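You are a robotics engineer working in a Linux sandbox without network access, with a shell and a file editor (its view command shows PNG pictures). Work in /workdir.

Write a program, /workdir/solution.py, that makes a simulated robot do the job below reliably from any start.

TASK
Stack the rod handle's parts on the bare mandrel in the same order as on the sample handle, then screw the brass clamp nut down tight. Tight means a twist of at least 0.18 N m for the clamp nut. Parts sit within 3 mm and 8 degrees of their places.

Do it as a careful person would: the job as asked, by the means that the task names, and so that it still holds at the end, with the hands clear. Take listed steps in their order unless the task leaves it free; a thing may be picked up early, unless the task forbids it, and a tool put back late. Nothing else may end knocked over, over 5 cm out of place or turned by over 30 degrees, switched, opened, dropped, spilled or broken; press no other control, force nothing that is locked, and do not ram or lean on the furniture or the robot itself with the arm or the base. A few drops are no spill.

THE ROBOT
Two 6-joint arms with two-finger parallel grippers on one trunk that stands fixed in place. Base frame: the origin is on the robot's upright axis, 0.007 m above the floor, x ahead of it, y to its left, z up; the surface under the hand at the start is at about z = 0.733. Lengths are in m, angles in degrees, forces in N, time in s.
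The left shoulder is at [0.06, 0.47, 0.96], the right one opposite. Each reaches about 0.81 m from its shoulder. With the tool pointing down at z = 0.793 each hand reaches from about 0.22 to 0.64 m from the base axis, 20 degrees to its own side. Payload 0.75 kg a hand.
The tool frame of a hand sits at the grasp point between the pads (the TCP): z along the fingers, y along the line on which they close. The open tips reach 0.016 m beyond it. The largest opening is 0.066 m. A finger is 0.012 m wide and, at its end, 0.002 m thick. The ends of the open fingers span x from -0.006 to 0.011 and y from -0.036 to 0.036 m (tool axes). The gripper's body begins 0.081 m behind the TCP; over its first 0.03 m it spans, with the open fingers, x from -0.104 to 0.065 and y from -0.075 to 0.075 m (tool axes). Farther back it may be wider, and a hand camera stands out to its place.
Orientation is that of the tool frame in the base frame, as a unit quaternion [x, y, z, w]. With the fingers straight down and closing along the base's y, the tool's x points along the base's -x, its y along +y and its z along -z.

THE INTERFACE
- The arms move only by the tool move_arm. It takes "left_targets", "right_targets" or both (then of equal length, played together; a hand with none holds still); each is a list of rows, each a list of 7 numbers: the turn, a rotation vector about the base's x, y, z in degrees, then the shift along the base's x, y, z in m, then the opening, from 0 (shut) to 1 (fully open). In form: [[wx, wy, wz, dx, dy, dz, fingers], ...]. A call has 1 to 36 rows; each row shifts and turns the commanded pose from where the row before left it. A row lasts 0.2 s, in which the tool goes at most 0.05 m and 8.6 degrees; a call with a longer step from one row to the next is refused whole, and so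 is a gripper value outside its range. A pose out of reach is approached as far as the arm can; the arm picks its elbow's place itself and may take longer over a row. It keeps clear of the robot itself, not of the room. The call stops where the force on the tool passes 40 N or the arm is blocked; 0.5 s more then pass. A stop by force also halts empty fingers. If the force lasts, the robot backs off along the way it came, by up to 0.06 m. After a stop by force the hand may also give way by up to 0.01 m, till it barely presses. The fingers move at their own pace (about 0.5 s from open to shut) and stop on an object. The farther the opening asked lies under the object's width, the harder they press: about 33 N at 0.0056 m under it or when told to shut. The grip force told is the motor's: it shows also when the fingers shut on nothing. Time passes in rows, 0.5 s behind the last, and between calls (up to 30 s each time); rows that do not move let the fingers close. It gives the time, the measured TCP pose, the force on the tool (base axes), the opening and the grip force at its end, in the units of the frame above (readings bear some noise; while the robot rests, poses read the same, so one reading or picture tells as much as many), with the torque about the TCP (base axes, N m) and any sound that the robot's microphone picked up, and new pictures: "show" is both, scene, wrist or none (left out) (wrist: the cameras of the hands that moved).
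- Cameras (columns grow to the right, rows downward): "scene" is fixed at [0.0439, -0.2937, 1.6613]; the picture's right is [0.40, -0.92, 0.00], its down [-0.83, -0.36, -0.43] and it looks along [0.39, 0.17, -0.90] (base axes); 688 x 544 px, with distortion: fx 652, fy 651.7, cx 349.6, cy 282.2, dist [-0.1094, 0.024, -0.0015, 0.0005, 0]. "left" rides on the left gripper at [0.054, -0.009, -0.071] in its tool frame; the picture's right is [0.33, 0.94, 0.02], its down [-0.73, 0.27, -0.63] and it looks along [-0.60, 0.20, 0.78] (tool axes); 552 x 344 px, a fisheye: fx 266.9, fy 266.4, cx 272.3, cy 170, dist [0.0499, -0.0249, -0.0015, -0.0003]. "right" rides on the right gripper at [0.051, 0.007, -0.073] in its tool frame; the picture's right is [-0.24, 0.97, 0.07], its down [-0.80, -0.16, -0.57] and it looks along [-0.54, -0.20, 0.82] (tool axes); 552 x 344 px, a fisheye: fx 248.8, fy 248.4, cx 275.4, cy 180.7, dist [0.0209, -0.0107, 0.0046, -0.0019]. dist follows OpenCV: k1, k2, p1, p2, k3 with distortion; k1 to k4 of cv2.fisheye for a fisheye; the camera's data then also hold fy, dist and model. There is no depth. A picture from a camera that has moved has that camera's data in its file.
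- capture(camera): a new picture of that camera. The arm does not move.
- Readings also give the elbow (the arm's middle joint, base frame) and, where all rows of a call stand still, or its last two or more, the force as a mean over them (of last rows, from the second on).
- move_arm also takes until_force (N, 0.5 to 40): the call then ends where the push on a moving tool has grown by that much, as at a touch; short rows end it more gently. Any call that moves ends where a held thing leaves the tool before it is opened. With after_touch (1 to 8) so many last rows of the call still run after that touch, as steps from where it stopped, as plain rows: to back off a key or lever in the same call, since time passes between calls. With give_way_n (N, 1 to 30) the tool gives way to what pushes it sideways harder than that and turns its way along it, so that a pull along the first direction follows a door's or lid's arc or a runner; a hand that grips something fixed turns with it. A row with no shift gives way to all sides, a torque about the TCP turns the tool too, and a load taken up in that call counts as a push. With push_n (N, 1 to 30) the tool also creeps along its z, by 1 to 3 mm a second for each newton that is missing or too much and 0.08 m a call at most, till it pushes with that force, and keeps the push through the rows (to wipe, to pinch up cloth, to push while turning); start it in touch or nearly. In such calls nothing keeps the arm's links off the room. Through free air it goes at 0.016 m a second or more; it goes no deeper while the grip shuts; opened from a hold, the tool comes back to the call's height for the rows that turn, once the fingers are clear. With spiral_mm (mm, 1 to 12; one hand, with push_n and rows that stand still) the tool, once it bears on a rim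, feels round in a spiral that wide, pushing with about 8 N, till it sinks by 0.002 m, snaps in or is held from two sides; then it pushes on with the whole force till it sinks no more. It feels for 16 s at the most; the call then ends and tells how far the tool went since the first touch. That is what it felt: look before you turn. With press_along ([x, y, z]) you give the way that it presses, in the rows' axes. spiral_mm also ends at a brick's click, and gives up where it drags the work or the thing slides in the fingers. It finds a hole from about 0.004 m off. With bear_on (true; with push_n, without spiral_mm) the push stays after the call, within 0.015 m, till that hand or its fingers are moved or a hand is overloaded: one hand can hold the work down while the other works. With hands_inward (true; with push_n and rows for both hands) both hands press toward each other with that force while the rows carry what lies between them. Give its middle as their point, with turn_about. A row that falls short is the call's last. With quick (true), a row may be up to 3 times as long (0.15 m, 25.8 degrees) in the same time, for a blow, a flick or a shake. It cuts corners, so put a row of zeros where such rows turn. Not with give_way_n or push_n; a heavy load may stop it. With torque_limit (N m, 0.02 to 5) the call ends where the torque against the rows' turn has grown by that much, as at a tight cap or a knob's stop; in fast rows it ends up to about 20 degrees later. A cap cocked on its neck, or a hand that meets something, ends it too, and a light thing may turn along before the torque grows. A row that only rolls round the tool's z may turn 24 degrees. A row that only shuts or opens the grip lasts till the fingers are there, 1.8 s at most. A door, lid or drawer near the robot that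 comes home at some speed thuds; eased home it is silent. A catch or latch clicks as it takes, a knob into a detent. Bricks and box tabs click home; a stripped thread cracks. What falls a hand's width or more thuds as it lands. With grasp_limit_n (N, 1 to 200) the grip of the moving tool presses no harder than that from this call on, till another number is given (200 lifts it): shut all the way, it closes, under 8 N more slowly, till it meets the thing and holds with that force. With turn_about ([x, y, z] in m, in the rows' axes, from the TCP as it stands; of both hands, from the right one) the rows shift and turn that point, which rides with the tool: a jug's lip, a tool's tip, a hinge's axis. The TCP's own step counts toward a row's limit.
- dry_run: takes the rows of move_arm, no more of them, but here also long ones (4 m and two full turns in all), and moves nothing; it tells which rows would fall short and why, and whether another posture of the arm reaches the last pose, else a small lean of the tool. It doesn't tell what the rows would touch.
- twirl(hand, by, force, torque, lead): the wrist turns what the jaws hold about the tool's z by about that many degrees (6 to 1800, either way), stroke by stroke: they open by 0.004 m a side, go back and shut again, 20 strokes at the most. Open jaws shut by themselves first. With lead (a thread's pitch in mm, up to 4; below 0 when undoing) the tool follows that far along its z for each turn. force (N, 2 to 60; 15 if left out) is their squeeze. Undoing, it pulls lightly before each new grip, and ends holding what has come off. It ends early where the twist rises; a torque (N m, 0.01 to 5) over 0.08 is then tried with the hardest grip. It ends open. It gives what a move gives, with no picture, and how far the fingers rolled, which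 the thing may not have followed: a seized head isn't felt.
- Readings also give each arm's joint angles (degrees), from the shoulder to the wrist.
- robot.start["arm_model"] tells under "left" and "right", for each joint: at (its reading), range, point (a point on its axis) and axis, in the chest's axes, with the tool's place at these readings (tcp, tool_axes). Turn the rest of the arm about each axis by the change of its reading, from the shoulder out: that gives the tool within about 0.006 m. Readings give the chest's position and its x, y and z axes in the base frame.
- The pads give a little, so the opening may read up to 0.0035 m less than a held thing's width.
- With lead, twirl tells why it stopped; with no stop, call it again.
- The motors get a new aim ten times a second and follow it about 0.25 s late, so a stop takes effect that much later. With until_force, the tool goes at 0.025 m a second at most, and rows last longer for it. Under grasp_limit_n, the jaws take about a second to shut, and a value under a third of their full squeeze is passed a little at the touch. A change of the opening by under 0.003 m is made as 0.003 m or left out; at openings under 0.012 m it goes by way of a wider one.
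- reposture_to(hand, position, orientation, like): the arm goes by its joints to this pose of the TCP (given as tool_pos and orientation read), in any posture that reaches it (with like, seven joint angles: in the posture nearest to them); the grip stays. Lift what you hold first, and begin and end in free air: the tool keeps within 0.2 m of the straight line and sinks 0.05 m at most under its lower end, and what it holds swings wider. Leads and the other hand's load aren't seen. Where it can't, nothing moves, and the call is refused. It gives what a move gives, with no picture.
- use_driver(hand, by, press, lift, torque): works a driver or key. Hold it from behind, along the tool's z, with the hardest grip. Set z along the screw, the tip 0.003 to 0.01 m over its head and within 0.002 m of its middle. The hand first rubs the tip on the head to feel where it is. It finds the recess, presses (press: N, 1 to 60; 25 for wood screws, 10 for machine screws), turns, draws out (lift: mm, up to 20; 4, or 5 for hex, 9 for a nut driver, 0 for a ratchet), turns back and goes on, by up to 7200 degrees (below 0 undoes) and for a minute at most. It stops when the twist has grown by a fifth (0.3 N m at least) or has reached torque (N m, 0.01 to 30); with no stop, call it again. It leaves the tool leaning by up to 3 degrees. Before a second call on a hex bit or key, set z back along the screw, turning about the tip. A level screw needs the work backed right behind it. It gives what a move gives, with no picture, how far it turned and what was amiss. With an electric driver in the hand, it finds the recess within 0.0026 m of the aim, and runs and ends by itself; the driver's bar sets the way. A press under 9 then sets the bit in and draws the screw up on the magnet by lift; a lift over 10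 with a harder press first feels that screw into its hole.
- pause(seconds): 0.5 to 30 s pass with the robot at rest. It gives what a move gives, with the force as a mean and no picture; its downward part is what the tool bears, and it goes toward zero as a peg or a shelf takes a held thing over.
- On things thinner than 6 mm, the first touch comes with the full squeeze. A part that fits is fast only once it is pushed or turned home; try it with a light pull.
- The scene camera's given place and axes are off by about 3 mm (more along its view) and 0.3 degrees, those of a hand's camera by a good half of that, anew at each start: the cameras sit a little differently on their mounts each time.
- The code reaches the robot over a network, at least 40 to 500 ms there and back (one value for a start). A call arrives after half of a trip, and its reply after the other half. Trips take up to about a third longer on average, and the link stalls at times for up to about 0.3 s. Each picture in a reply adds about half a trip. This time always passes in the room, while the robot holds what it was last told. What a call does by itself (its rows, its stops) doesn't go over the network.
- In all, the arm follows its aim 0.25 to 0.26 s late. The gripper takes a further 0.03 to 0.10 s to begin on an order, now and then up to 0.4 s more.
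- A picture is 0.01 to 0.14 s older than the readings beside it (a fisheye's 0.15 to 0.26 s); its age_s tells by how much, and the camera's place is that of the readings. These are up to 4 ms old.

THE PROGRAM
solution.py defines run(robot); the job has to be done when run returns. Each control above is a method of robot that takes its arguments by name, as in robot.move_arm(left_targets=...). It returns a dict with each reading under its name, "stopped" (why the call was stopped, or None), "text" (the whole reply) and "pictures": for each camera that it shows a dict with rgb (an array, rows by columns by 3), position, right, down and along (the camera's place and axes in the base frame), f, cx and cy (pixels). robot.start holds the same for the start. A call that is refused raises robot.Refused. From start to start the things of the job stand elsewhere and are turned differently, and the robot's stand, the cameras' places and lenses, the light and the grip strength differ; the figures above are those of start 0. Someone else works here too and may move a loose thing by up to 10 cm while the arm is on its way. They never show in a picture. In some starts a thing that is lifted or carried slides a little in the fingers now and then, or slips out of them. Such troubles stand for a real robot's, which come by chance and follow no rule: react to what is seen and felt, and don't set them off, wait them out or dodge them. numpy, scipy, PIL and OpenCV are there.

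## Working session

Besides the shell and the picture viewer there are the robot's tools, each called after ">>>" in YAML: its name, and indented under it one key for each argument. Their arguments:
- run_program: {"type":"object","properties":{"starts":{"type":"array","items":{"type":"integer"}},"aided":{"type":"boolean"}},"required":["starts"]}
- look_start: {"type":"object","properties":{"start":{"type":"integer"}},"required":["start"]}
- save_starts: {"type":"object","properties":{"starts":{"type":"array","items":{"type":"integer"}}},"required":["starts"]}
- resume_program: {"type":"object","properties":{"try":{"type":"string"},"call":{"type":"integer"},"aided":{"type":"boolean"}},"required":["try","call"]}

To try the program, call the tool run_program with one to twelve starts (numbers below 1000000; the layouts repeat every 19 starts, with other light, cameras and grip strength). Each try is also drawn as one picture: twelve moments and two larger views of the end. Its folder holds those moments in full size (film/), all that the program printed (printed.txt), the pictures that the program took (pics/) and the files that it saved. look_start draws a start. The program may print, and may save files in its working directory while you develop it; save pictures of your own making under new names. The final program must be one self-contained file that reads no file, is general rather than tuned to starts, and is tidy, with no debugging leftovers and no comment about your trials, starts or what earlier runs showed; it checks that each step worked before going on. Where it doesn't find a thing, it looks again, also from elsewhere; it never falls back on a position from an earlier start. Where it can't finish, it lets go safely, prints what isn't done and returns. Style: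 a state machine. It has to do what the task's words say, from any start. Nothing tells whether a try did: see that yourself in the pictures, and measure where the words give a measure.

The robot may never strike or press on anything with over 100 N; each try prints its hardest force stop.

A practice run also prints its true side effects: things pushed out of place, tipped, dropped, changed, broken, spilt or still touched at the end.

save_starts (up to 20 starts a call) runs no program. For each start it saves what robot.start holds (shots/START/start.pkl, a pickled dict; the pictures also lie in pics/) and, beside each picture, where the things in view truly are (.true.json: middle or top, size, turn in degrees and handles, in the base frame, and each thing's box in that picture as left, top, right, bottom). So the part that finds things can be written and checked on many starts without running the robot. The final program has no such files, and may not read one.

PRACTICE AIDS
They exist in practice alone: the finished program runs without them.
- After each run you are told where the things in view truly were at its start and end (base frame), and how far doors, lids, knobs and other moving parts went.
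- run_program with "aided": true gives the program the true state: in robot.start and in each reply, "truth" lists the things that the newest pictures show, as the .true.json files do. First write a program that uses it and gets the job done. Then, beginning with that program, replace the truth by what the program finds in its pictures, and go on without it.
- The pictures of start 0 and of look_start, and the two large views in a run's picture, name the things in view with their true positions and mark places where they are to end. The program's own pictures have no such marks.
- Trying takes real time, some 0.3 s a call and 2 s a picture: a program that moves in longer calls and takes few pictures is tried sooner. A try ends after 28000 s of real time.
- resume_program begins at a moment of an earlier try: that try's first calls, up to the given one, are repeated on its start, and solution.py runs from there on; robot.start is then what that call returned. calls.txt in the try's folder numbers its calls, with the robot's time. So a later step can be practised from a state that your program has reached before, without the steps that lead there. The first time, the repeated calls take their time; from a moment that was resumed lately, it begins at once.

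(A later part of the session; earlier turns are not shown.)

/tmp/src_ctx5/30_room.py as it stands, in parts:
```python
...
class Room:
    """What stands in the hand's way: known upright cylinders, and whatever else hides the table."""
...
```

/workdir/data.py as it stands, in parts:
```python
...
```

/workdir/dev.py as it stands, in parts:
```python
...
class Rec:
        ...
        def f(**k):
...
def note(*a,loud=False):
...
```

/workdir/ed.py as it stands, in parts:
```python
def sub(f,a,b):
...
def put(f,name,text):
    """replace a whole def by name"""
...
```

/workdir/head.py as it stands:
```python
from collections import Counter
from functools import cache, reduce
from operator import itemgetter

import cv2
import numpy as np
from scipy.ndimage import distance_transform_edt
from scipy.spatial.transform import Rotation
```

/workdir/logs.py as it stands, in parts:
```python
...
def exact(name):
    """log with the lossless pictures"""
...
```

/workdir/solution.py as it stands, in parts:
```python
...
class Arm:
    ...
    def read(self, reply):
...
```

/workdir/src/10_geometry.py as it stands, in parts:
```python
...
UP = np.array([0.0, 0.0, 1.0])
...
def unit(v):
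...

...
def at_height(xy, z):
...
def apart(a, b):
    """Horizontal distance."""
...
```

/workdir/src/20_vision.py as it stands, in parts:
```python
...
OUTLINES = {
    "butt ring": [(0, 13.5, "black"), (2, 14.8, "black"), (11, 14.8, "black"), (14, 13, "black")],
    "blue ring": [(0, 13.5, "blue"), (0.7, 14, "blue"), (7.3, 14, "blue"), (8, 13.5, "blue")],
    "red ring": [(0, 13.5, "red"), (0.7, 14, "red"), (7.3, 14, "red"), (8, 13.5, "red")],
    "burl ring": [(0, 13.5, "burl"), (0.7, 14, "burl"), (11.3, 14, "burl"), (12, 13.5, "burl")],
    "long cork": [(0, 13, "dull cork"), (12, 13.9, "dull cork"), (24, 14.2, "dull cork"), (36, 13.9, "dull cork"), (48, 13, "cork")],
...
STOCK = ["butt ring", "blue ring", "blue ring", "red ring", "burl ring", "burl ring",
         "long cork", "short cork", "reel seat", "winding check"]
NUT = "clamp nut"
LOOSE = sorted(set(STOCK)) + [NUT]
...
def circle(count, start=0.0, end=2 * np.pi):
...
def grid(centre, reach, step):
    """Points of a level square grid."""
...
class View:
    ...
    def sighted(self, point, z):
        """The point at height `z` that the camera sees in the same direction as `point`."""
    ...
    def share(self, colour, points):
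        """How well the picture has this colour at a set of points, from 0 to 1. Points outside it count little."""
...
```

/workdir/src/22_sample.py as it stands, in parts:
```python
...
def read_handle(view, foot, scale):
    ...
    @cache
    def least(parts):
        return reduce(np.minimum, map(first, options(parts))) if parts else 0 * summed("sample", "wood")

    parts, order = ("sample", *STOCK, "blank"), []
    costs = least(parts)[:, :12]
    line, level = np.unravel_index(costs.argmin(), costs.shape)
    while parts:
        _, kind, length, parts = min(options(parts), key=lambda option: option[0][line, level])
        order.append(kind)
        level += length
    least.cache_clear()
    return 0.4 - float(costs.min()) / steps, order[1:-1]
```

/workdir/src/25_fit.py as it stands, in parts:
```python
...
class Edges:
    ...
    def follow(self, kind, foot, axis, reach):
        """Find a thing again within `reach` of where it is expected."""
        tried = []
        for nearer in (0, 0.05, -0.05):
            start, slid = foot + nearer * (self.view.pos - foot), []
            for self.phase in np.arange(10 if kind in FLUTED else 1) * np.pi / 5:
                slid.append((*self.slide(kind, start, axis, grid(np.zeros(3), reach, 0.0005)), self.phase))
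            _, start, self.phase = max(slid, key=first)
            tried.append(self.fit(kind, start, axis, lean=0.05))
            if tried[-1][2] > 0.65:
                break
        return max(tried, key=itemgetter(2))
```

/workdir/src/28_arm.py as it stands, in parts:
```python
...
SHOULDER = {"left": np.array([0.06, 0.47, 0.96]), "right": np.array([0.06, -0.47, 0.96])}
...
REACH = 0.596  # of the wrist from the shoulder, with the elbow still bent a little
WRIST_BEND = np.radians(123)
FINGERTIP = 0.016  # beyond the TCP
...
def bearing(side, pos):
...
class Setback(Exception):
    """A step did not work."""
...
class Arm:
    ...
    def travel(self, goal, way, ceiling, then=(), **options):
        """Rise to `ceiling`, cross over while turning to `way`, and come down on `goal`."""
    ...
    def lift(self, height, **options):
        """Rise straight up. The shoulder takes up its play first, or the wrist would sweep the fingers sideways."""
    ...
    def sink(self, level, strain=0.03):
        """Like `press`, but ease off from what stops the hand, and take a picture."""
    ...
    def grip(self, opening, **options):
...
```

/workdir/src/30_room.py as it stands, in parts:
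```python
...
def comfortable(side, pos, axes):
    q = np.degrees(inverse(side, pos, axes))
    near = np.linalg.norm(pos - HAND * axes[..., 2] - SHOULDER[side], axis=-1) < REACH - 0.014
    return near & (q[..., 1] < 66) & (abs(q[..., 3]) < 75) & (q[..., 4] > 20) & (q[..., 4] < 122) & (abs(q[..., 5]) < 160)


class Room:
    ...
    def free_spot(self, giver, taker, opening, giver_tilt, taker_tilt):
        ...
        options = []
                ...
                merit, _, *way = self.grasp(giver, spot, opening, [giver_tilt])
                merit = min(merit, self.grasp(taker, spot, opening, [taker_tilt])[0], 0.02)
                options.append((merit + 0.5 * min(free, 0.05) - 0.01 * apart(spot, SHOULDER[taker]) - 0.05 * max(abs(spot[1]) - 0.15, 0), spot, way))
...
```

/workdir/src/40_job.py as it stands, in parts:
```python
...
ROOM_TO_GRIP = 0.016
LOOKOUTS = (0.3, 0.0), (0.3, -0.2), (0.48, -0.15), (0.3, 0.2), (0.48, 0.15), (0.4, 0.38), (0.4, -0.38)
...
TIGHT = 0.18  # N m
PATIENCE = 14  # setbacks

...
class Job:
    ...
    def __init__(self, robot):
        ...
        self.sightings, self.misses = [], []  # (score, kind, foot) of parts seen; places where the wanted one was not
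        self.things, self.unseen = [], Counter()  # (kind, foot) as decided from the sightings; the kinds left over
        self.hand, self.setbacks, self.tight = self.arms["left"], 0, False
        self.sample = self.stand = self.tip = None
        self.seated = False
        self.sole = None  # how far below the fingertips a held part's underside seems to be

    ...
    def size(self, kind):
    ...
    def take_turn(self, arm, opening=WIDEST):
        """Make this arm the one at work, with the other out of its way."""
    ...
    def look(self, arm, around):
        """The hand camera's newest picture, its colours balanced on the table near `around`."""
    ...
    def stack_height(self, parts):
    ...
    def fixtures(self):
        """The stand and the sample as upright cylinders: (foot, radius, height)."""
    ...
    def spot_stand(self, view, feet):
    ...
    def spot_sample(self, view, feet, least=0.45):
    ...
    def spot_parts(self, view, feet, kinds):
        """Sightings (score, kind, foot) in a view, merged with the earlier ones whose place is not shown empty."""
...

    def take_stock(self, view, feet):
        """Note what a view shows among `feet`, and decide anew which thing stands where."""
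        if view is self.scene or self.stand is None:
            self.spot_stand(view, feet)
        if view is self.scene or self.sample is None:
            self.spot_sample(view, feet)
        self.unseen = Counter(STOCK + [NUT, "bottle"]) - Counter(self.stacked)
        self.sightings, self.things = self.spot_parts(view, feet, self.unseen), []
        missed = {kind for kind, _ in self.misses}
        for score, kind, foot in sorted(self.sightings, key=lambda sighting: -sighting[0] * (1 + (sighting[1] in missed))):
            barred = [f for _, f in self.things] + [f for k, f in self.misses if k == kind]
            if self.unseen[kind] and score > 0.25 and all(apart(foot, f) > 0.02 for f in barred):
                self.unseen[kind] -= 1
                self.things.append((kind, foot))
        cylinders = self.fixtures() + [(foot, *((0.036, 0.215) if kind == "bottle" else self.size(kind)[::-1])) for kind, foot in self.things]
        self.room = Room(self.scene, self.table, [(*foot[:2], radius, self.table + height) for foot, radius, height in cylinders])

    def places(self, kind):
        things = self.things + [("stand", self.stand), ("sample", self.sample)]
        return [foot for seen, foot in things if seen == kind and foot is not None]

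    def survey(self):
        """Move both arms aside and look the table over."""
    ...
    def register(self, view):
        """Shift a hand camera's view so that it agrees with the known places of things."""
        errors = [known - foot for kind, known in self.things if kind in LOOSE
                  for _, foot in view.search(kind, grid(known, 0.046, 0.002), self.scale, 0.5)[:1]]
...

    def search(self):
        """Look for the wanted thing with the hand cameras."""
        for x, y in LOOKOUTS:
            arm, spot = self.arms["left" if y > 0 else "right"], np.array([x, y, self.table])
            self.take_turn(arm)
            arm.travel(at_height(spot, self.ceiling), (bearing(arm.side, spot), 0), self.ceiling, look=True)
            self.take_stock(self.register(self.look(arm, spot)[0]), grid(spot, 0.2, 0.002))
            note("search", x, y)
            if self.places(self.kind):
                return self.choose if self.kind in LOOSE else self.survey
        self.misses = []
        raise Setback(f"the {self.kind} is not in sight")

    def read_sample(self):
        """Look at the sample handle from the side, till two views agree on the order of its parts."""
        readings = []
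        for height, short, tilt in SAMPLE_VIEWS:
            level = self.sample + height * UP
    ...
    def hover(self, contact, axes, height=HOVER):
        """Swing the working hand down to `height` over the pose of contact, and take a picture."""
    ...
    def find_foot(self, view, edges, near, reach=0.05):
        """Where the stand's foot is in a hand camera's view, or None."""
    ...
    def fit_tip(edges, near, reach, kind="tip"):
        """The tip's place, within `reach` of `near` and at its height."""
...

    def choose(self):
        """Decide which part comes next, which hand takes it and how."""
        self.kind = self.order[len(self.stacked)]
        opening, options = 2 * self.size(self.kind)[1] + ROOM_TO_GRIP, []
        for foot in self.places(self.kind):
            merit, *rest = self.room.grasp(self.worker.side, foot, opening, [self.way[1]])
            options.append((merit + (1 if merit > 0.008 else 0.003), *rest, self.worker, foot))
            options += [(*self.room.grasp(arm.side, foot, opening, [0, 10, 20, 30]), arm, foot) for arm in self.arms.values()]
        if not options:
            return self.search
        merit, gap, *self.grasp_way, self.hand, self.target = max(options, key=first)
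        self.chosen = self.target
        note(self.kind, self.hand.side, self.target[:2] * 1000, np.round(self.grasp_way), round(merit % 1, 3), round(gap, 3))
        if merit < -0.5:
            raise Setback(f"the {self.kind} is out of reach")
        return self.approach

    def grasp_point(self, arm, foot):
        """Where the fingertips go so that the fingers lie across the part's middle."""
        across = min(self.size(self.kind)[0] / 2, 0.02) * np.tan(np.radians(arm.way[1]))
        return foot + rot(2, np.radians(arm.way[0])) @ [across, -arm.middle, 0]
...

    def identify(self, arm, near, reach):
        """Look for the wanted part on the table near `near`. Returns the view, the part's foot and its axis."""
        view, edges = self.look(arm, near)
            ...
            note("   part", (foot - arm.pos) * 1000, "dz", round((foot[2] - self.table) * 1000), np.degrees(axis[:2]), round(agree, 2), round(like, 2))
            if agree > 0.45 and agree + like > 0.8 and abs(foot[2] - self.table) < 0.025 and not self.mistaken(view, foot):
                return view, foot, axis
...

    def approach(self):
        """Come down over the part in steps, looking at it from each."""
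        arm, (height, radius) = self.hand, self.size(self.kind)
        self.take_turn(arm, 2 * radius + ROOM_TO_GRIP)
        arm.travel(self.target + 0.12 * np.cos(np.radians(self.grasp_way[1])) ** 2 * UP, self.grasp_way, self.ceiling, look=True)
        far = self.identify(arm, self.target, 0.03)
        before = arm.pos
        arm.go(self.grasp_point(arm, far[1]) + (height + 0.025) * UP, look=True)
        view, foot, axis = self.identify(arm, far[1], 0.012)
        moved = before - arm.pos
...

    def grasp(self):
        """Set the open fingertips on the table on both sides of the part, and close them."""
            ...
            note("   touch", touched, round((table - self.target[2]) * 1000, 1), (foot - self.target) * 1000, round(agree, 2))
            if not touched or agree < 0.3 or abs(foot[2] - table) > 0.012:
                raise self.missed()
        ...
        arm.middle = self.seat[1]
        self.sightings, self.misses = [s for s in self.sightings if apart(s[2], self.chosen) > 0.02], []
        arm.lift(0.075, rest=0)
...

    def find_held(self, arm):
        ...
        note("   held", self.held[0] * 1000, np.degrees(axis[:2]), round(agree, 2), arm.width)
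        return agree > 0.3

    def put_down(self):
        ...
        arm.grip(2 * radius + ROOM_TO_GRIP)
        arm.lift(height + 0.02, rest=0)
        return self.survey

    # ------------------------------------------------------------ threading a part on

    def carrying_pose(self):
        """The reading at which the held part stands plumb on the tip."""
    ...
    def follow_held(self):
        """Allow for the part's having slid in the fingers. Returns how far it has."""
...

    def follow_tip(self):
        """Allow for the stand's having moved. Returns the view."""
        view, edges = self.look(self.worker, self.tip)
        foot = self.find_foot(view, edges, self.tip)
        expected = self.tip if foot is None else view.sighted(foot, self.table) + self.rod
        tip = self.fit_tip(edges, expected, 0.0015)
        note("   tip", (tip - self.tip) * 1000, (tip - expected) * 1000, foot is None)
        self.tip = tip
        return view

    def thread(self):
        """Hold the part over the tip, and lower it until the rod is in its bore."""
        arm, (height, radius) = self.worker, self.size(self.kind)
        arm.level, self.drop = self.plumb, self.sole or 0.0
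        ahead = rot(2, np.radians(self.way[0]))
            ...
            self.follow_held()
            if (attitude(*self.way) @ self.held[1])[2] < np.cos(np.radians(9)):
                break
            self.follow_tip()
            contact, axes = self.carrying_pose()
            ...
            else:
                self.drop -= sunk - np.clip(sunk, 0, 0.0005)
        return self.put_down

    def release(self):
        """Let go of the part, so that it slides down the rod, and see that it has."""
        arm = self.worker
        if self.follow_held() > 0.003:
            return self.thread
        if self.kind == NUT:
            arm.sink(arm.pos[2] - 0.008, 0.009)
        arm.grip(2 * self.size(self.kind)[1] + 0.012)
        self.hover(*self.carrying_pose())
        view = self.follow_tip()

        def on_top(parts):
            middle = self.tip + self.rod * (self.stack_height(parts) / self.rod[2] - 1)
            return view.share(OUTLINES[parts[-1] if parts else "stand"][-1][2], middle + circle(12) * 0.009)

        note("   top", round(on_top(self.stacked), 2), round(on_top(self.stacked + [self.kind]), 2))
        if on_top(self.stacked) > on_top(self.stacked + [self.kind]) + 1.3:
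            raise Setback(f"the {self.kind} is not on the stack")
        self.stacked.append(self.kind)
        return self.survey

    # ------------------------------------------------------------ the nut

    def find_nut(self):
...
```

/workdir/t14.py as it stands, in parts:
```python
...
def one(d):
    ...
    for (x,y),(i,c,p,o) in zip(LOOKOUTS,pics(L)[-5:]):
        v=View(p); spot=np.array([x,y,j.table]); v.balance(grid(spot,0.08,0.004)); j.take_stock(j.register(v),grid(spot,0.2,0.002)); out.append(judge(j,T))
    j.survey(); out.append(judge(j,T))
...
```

```bash
cd /workdir && export OMP_NUM_THREADS=1 && python - <<'E'
from ed import *
sub('arm','np.radians(123)','np.radians(118)')
sub('room','q[..., 4] < 122','q[..., 4] < 117')
sub('job','def identify(self, arm, near, reach):','def identify(self, arm, near, reach, rise):')
sub('job','''"""Look for the wanted part on the table near `near`. Returns the view, the part's foot and its axis."""''','''"""Look for the wanted part near `near` and within `rise` of the table. Returns the view, its foot and its axis."""''')
sub('job','abs(foot[2] - self.table) < 0.025 and not','abs(foot[2] - self.table) < rise and not')
sub('job','self.identify(arm, self.target, 0.03)','self.identify(arm, self.target, 0.03, 0.027)')
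sub('job','self.identify(arm, far[1], 0.012)','self.identify(arm, far[1], 0.012, 0.017)')
sub('job','if not touched or agree < 0.3 or abs(foot[2] - table) > 0.012:','if not touched or agree < 0.42 or np.ptp([foot[2], table, self.target[2]]) > 0.015:')
sub('job','        return agree > 0.3\n','        return agree > 0.35\n')
sub('job','self.sightings, self.misses = [s for s in self.sightings if apart(s[2], self.chosen) > 0.02], []','self.sightings = [sighting for sighting in self.sightings if apart(sighting[2], self.chosen) > 0.02]')
# weak sightings
sub('job','''        self.things, self.unseen = [], Counter()  # (kind, foot) as decided from the sightings; the kinds left over
''','''        self.things, self.sure = [], SURE  # the sightings taken for true; the score that one needs to be reached for
        self.moved = False  # whether the wanted part has been stood somewhere for the working hand
''')
put('job','take_stock','''
    def take_stock(self, view, feet):
        """Note what a view shows among `feet`, and decide anew which thing stands where."""
        if view is self.scene or self.stand is None:
            self.spot_stand(view, feet)
        if view is self.scene or self.sample is None:
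            self.spot_sample(view, feet)
        unseen = Counter(STOCK + [NUT, "bottle"]) - Counter(self.stacked)
        self.sightings, self.things = self.spot_parts(view, feet, unseen), []
        missed = {kind for kind, _ in self.misses} & set(self.order[len(self.stacked):][:1])
        for score, kind, foot in sorted(self.sightings, key=lambda sighting: -sighting[0] * (1 + (sighting[1] in missed))):
            barred = [f for _, _, f in self.things] + [f for k, f in self.misses if k == kind]
            if unseen[kind] and score > 0.25 and all(apart(foot, f) > 0.02 for f in barred):
                unseen[kind] -= 1
                self.things.append((score, kind, foot))
        cylinders = self.fixtures() + [(foot, *((0.036, 0.215) if kind == "bottle" else self.size(kind)[::-1])) for _, kind, foot in self.things]
        self.room = Room(self.scene, self.table, [(*foot[:2], radius, self.table + height) for foot, radius, height in cylinders])
''')
put('job','places','''
    def places(self, kind):
        things = self.things + [(1, "stand", self.stand), (1, "sample", self.sample)]
        return [foot for score, seen, foot in things if seen == kind and foot is not None and score > self.sure]
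''')
sub('job','for kind, known in self.things if','for _, kind, known in self.things if')
put('job','search','''
    def search(self):
        """Look for the wanted thing with the hand cameras. Failing that, try faint sightings, and then the old places again."""
        last = [foot[:2] for kind, foot in self.misses if kind == self.kind][-1:]
        for x, y in sorted(LOOKOUTS, key=lambda lookout: sum(apart(lookout, foot) for foot in last)):
            arm, spot = self.arms["left" if y > 0 else "right"], np.array([x, y, self.table])
            self.take_turn(arm)
            arm.travel(at_height(spot, self.ceiling), (bearing(arm.side, spot), 0), self.ceiling, look=True)
            self.take_stock(self.register(self.look(arm, spot)[0]), grid(spot, 0.2, 0.002))
            note("search", x, y, [(round(s, 2), f[:2] * 1000) for s, k, f in self.things if k == self.kind])
            if self.places(self.kind):
                return self.choose if self.kind in LOOSE else self.survey
        if self.sure < SURE or self.kind not in LOOSE:
            self.misses = []
        self.sure = FAINT if self.sure == SURE else SURE
        raise Setback(f"the {self.kind} is not in sight")
''')
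sub('job','PATIENCE = 14  # setbacks','SURE, FAINT = 0.45, 0.3  # scores of sightings\nPATIENCE = 18  # setbacks')
put('job','choose','''
    def choose(self):
        """Decide which part comes next, which hand takes it and how."""
        self.kind = self.order[len(self.stacked)]
        opening, options = 2 * self.size(self.kind)[1] + ROOM_TO_GRIP, []
        for foot in self.places(self.kind):
            merit, *rest = self.room.grasp(self.worker.side, foot, opening, [self.way[1]])
            options.append((merit + (1 if merit > (-0.008 if self.moved else 0.002) else 0.006), *rest, self.worker, foot))
            options += [(*self.room.grasp(arm.side, foot, opening, [0, 10, 20, 30]), arm, foot) for arm in self.arms.values()]
        if not options:
            return self.search
        merit, gap, *self.grasp_way, arm, self.chosen = max(options, key=first)
        note(self.kind, arm.side, self.chosen[:2] * 1000, np.round(self.grasp_way), round((merit + 0.5) % 1 - 0.5, 3), round(gap, 3))
        if merit < -0.5 or gap < -0.008:
            self.misses.append((self.kind, self.chosen))
            raise Setback(f"the {self.kind} cannot be reached safely")
        self.take_turn(arm, opening)
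        self.target = self.chosen
        return self.approach
''')
sub('job','''        arm, (height, radius) = self.hand, self.size(self.kind)
        self.take_turn(arm, 2 * radius + ROOM_TO_GRIP)
''','''        arm, height = self.hand, self.size(self.kind)[0]
''')
sub('job','''        arm.lift(height + 0.02, rest=0)
        return self.survey
''','''        arm.lift(height + 0.02, rest=0)
        self.moved, self.misses = True, [miss for miss in self.misses if apart(miss[1], spot) > 0.045]
        return self.survey
''')
put('job','follow_tip','''
    def follow_tip(self):
        """Allow for the stand's having moved. Where the hand hides its foot, the tip has to show as clearly as before."""
        view, edges = self.look(self.worker, self.tip)
        foot = self.find_foot(view, edges, self.tip)
        expected = self.tip if foot is None else view.sighted(foot, self.table) + self.rod
        tip = self.fit_tip(edges, expected, 0.0015)
        clear = edges.score("tip", tip, UP, np.zeros((1, 3)))[0]
        note("   tip", (tip - self.tip) * 1000, (tip - expected) * 1000, foot is None, round(clear, 2))
        if foot is None and clear < 0.8 * self.clear:
            self.tip = None
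            raise Setback("the stand is not where it was")
        self.tip, self.clear = tip, clear
''')
sub('job','        self.seated = False\n','        self.seated, self.clear = False, 0.4\n')
sub('job','''                self.drop -= sunk - np.clip(sunk, 0, 0.0005)
        return self.put_down
''','''                self.drop -= sunk - np.clip(sunk, 0, 0.0005)
        self.tip = None
        raise Setback(f"the {self.kind} does not go on")
''')
sub('job','''np.cos(np.radians(9)):
                break
''','''np.cos(np.radians(9)):
                raise Setback(f"the {self.kind} sits askew in the fingers")
''')
put('job','release','''
    def release(self):
        """Let go of the part, so that it slides down the rod, and see that it is on it."""
        arm, (height, radius) = self.worker, self.size(self.kind)
        if self.follow_held() > 0.003:
            return self.thread
        if self.kind == NUT:
            arm.sink(arm.pos[2] - 0.008, 0.009)
        arm.grip(2 * radius + 0.012)
        self.hover(*self.carrying_pose())
        view, stack = self.look(arm, self.tip)[0], self.stack_height(self.stacked)

        def shows(kind, top):
            return view.share(OUTLINES[kind][-1][2], self.tip + self.rod * (top / self.rod[2] - 1) + circle(12) * 0.009)

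        old, new = shows(["stand", *self.stacked][-1], stack), max(shows(self.kind, foot + height) for foot in np.linspace(stack, self.rod[2], 25))
        note("   top", round(old, 2), round(new, 2))
        if old > new + 0.4:
            raise Setback(f"the {self.kind} is not on the stack")
        self.stacked.append(self.kind)
        self.moved, self.sure = False, SURE
        return self.survey
''')
# margin for the taker
sub('room','''merit = min(merit, self.grasp(taker, spot, opening, [taker_tilt])[0], 0.02)''','''beyond = spot + 0.02 * unit(at_height(spot - SHOULDER[taker], 0.0))  # where the part may just as well come to stand
                merit = min(merit, *(self.grasp(taker, place, opening, [taker_tilt])[0] for place in (spot, beyond)), 0.02)''')
sub('room','key=lambda option: option[0]','key=first')
E
grep -n "unseen\|\.things" src/*.py t.py t14.py | cut -c1-120
```

```text
src/40_job.py:33:        self.things, self.sure = [], SURE  # the sightings taken for true; the score that one needs to 
src/40_job.py:123:        unseen = Counter(STOCK + [NUT, "bottle"]) - Counter(self.stacked)
src/40_job.py:124:        self.sightings, self.things = self.spot_parts(view, feet, unseen), []
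src/40_job.py:127:            barred = [f for _, _, f in self.things] + [f for k, f in self.misses if k == kind]
src/40_job.py:128:            if unseen[kind] and score > 0.25 and all(apart(foot, f) > 0.02 for f in barred):
src/40_job.py:129:                unseen[kind] -= 1
src/40_job.py:130:                self.things.append((score, kind, foot))
src/40_job.py:131:        cylinders = self.fixtures() + [(foot, *((0.036, 0.215) if kind == "bottle" else self.size(kind
src/40_job.py:135:        things = self.things + [(1, "stand", self.stand), (1, "sample", self.sample)]
src/40_job.py:156:        errors = [known - foot for _, kind, known in self.things if kind in LOOSE
src/40_job.py:169:            note("search", x, y, [(round(s, 2), f[:2] * 1000) for s, k, f in self.things if k == self.
t.py:11:    got=j.things+[('stand',j.stand),('sample',j.sample)]; o=[]; sc=[]
t14.py:3:    got=j.things+[('stand',j.stand),('sample',j.sample)]; o=[]; e=[]
```

```bash
cd /workdir && export OMP_NUM_THREADS=1 && python - <<'E'
from ed import *
sub('job','''        if self.sure < SURE or self.kind not in LOOSE:
            self.misses = []
        self.sure = FAINT if self.sure == SURE else SURE
''','''        if self.sure == SURE and self.kind in LOOSE:
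            self.sure = FAINT
        else:
            self.sure, self.misses = SURE, []
''')
E
sed -i 's/got=j.things+/got=[t[1:] for t in j.things]+/' t.py t14.py; cat build.sh; grep -n "ORDER" dev.py exp.py src/*.py | cut -c1-80; cat brief.py; cat replay.py
```

```text
cat head.py src/*.py "$@" > solution.py && python -m py_compile solution.py && wc -l solution.py
src/40_job.py:190:            note("sample", self.sample * 1000, round(merit, 3)
import sys,re
for n in sys.argv[1:]:
    print('==',n); line=''
    for l in open(f'runs/{n}/notes.txt'):
        i,t=l.rstrip().split(' ',1); t2=re.sub(r'\s+',' ',t).replace('[ ','[').strip()
        if not t.startswith(' '):
            if line: print(line)
            line=f'{i} {t2[:70]}'
        elif t2.startswith('off'): line+=' o'+t2[3:t2.index(']')+1].strip()
        elif t2.startswith(('STOPPED','IN')): line+=' '+t2[:2]+t2[t2.index('['):t2.index(']')+1]
        elif t2.startswith('put'): line+=' PUT'
        elif not t2.startswith(('part','touch','held','tip','trail')): line+=' '+t2[:50]
    print(line)
# replay a logged run with its own solution.py; dump the Edges.follow cases and job snapshots
import sys,pickle,os,inspect,copy
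import numpy as np
from logs import exact as log
name=sys.argv[1]; L=log(name); G={}
src=open(f'runs/{name}/solution.py').read(); src=src[:src.index('import pickle, time')]
exec(src,G); G['note']=lambda *a,**k:None; G['ORDER']=[0]
class End(Exception): pass
class Fake:
    start=L[0][2]; i=0
    class Refused(Exception): pass
    def __getattr__(s,n):
        def f(**k):
            s.i+=1
            if s.i>=len(L): raise End('end')
            m,kk,o=L[s.i]
            if m!=n or set(k)!=set(kk): raise End(f'diverged {s.i}')
            return o
        return f
R=Fake(); cases=[]; snaps={}
old=G['Edges'].follow
def follow(e,kind,foot,axis,reach):
    out=old(e,kind,foot,axis,reach); st=[f.function for f in inspect.stack()[1:4]]; arm=job.hand
    cases.append(dict(run=name,i=R.i,by=st,kind=kind,foot=foot,axis=axis,reach=reach,pos=e.view.pos,axes=e.view.axes,scale=e.scale,out=out,hand=arm.pos,tool=arm.level@arm.axes,side=arm.side,table=job.table))
    return out
G['Edges'].follow=follow
job=G['Job'](R); job.setbacks=6; state=job.survey
try:
    while state and job.setbacks<18:
        snaps[R.i,state.__name__]=copy.deepcopy({k:v for k,v in vars(job).items() if k not in('robot','arms','room','worker','hand','scene')}|{'arms':{s:{k:v for k,v in vars(a).items() if k not in('robot','reply')} for s,a in job.arms.items()},'worker':getattr(job,'worker',job.hand).side,'hand':job.hand.side})
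        try: state=state()
        except G['Setback']: job.setbacks+=1; state=job.recover
except End as e: print(name,e)
pickle.dump((cases,snaps),open(f'cases/{name}.pkl','wb')); print(name,len(cases),R.i,len(L))
```

```bash
cd /workdir && export OMP_NUM_THREADS=1 && echo "ORDER=['butt ring','blue ring','long cork','burl ring','red ring','reel seat','blue ring','short cork','burl ring','winding check',NUT]" >> dev.py && sh build.sh dev.py exp.py && (python -m pyflakes solution.py 2>&1 | head -5); cat > smoke.py <<'E'
import sys,os,numpy as np
from logs import exact
L=exact(sys.argv[1]); G={}; exec(open('solution.py').read(),G); os.makedirs('/tmp/sm',exist_ok=True); os.chdir('/tmp/sm'); open('notes.txt','w')
class Fake:
    start=L[0][2]; i=0
    class Refused(Exception): pass
    def __getattr__(s,n):
        def f(**k):
            s.i+=1; m,kk,o=L[s.i]
            if m!=n or set(k)!=set(kk): print('diverged',s.i); os._exit(0)
            return o
        return f
G['run'](Fake())
E
python -u smoke.py 028_start1; tail -5 /tmp/sm/notes.txt; python -u smoke.py 028_start3; tail -5 /tmp/sm/notes.txt;  python -u smoke.py 028_start10; tail -5 /tmp/sm/notes.txt
```

```text
1473 solution.py
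python3.13: No module named pyflakes
diverged 392
380    held [1.  0.5 0.9] [ 0.2 -2.5] 0.8 0.0208
380    tip [-1.7  6.3 -0. ] [ 0.   0.6 -0. ] False 0.56
391    trail [-1.7 -0.5 11.9] [ 1.1 -0.5  8.4] [0.6 0.4 6.5] [0.8 0.4 6.3] [-0.1 -0.5  4.6] [ 0.1 -0.4  2.8]
391    IN [ -0.1   0.5 -12.1] drop 3.6
391    held [ 2.   1.1 -0.5] [4.3 3.3] 0.65 0.0208
24 Setback: the butt ring is not where it was
29 Setback: the butt ring is not where it was
diverged 30
29    part [  -5.4    3.1 -122.3] dz -1 [-0.6 -0. ] 0.49 0.3
29    part [  41.1   29.9 -144.1] dz -23 [-0.1 -0.2] 0.36 0.01
29    part [   6.7   36.7 -171.2] dz -50 [ 0.3 -0.2] 0.34 0.14
29    part [  -6.4    1.  -112. ] dz 9 [0.8 0.7] 0.41 0.26
29 Setback: the butt ring is not where it was
diverged 23
13 tip [ 269.2 -169.   979.1] scale 0.984 table 0.7411 [0.6 1.7 0. ] [55.  0.] [-0.7 -0.5  1.7 -0.7 -1.3  2.4 -1.2 -0.8  3. ]
16 rehearse [ 268.7 -169.   979.1] rod [ -0.3   0.6 238. ] stray [ 0.2  1.2 -0. ]
19 sample [452.4 228.  738. ] 0.03 0.46 True
20 sample [452.8 227.9 738. ] 0.03 0.51 True
22 butt ring left [240.7  67.2] [-216.   20.] 0.024 0.03
```

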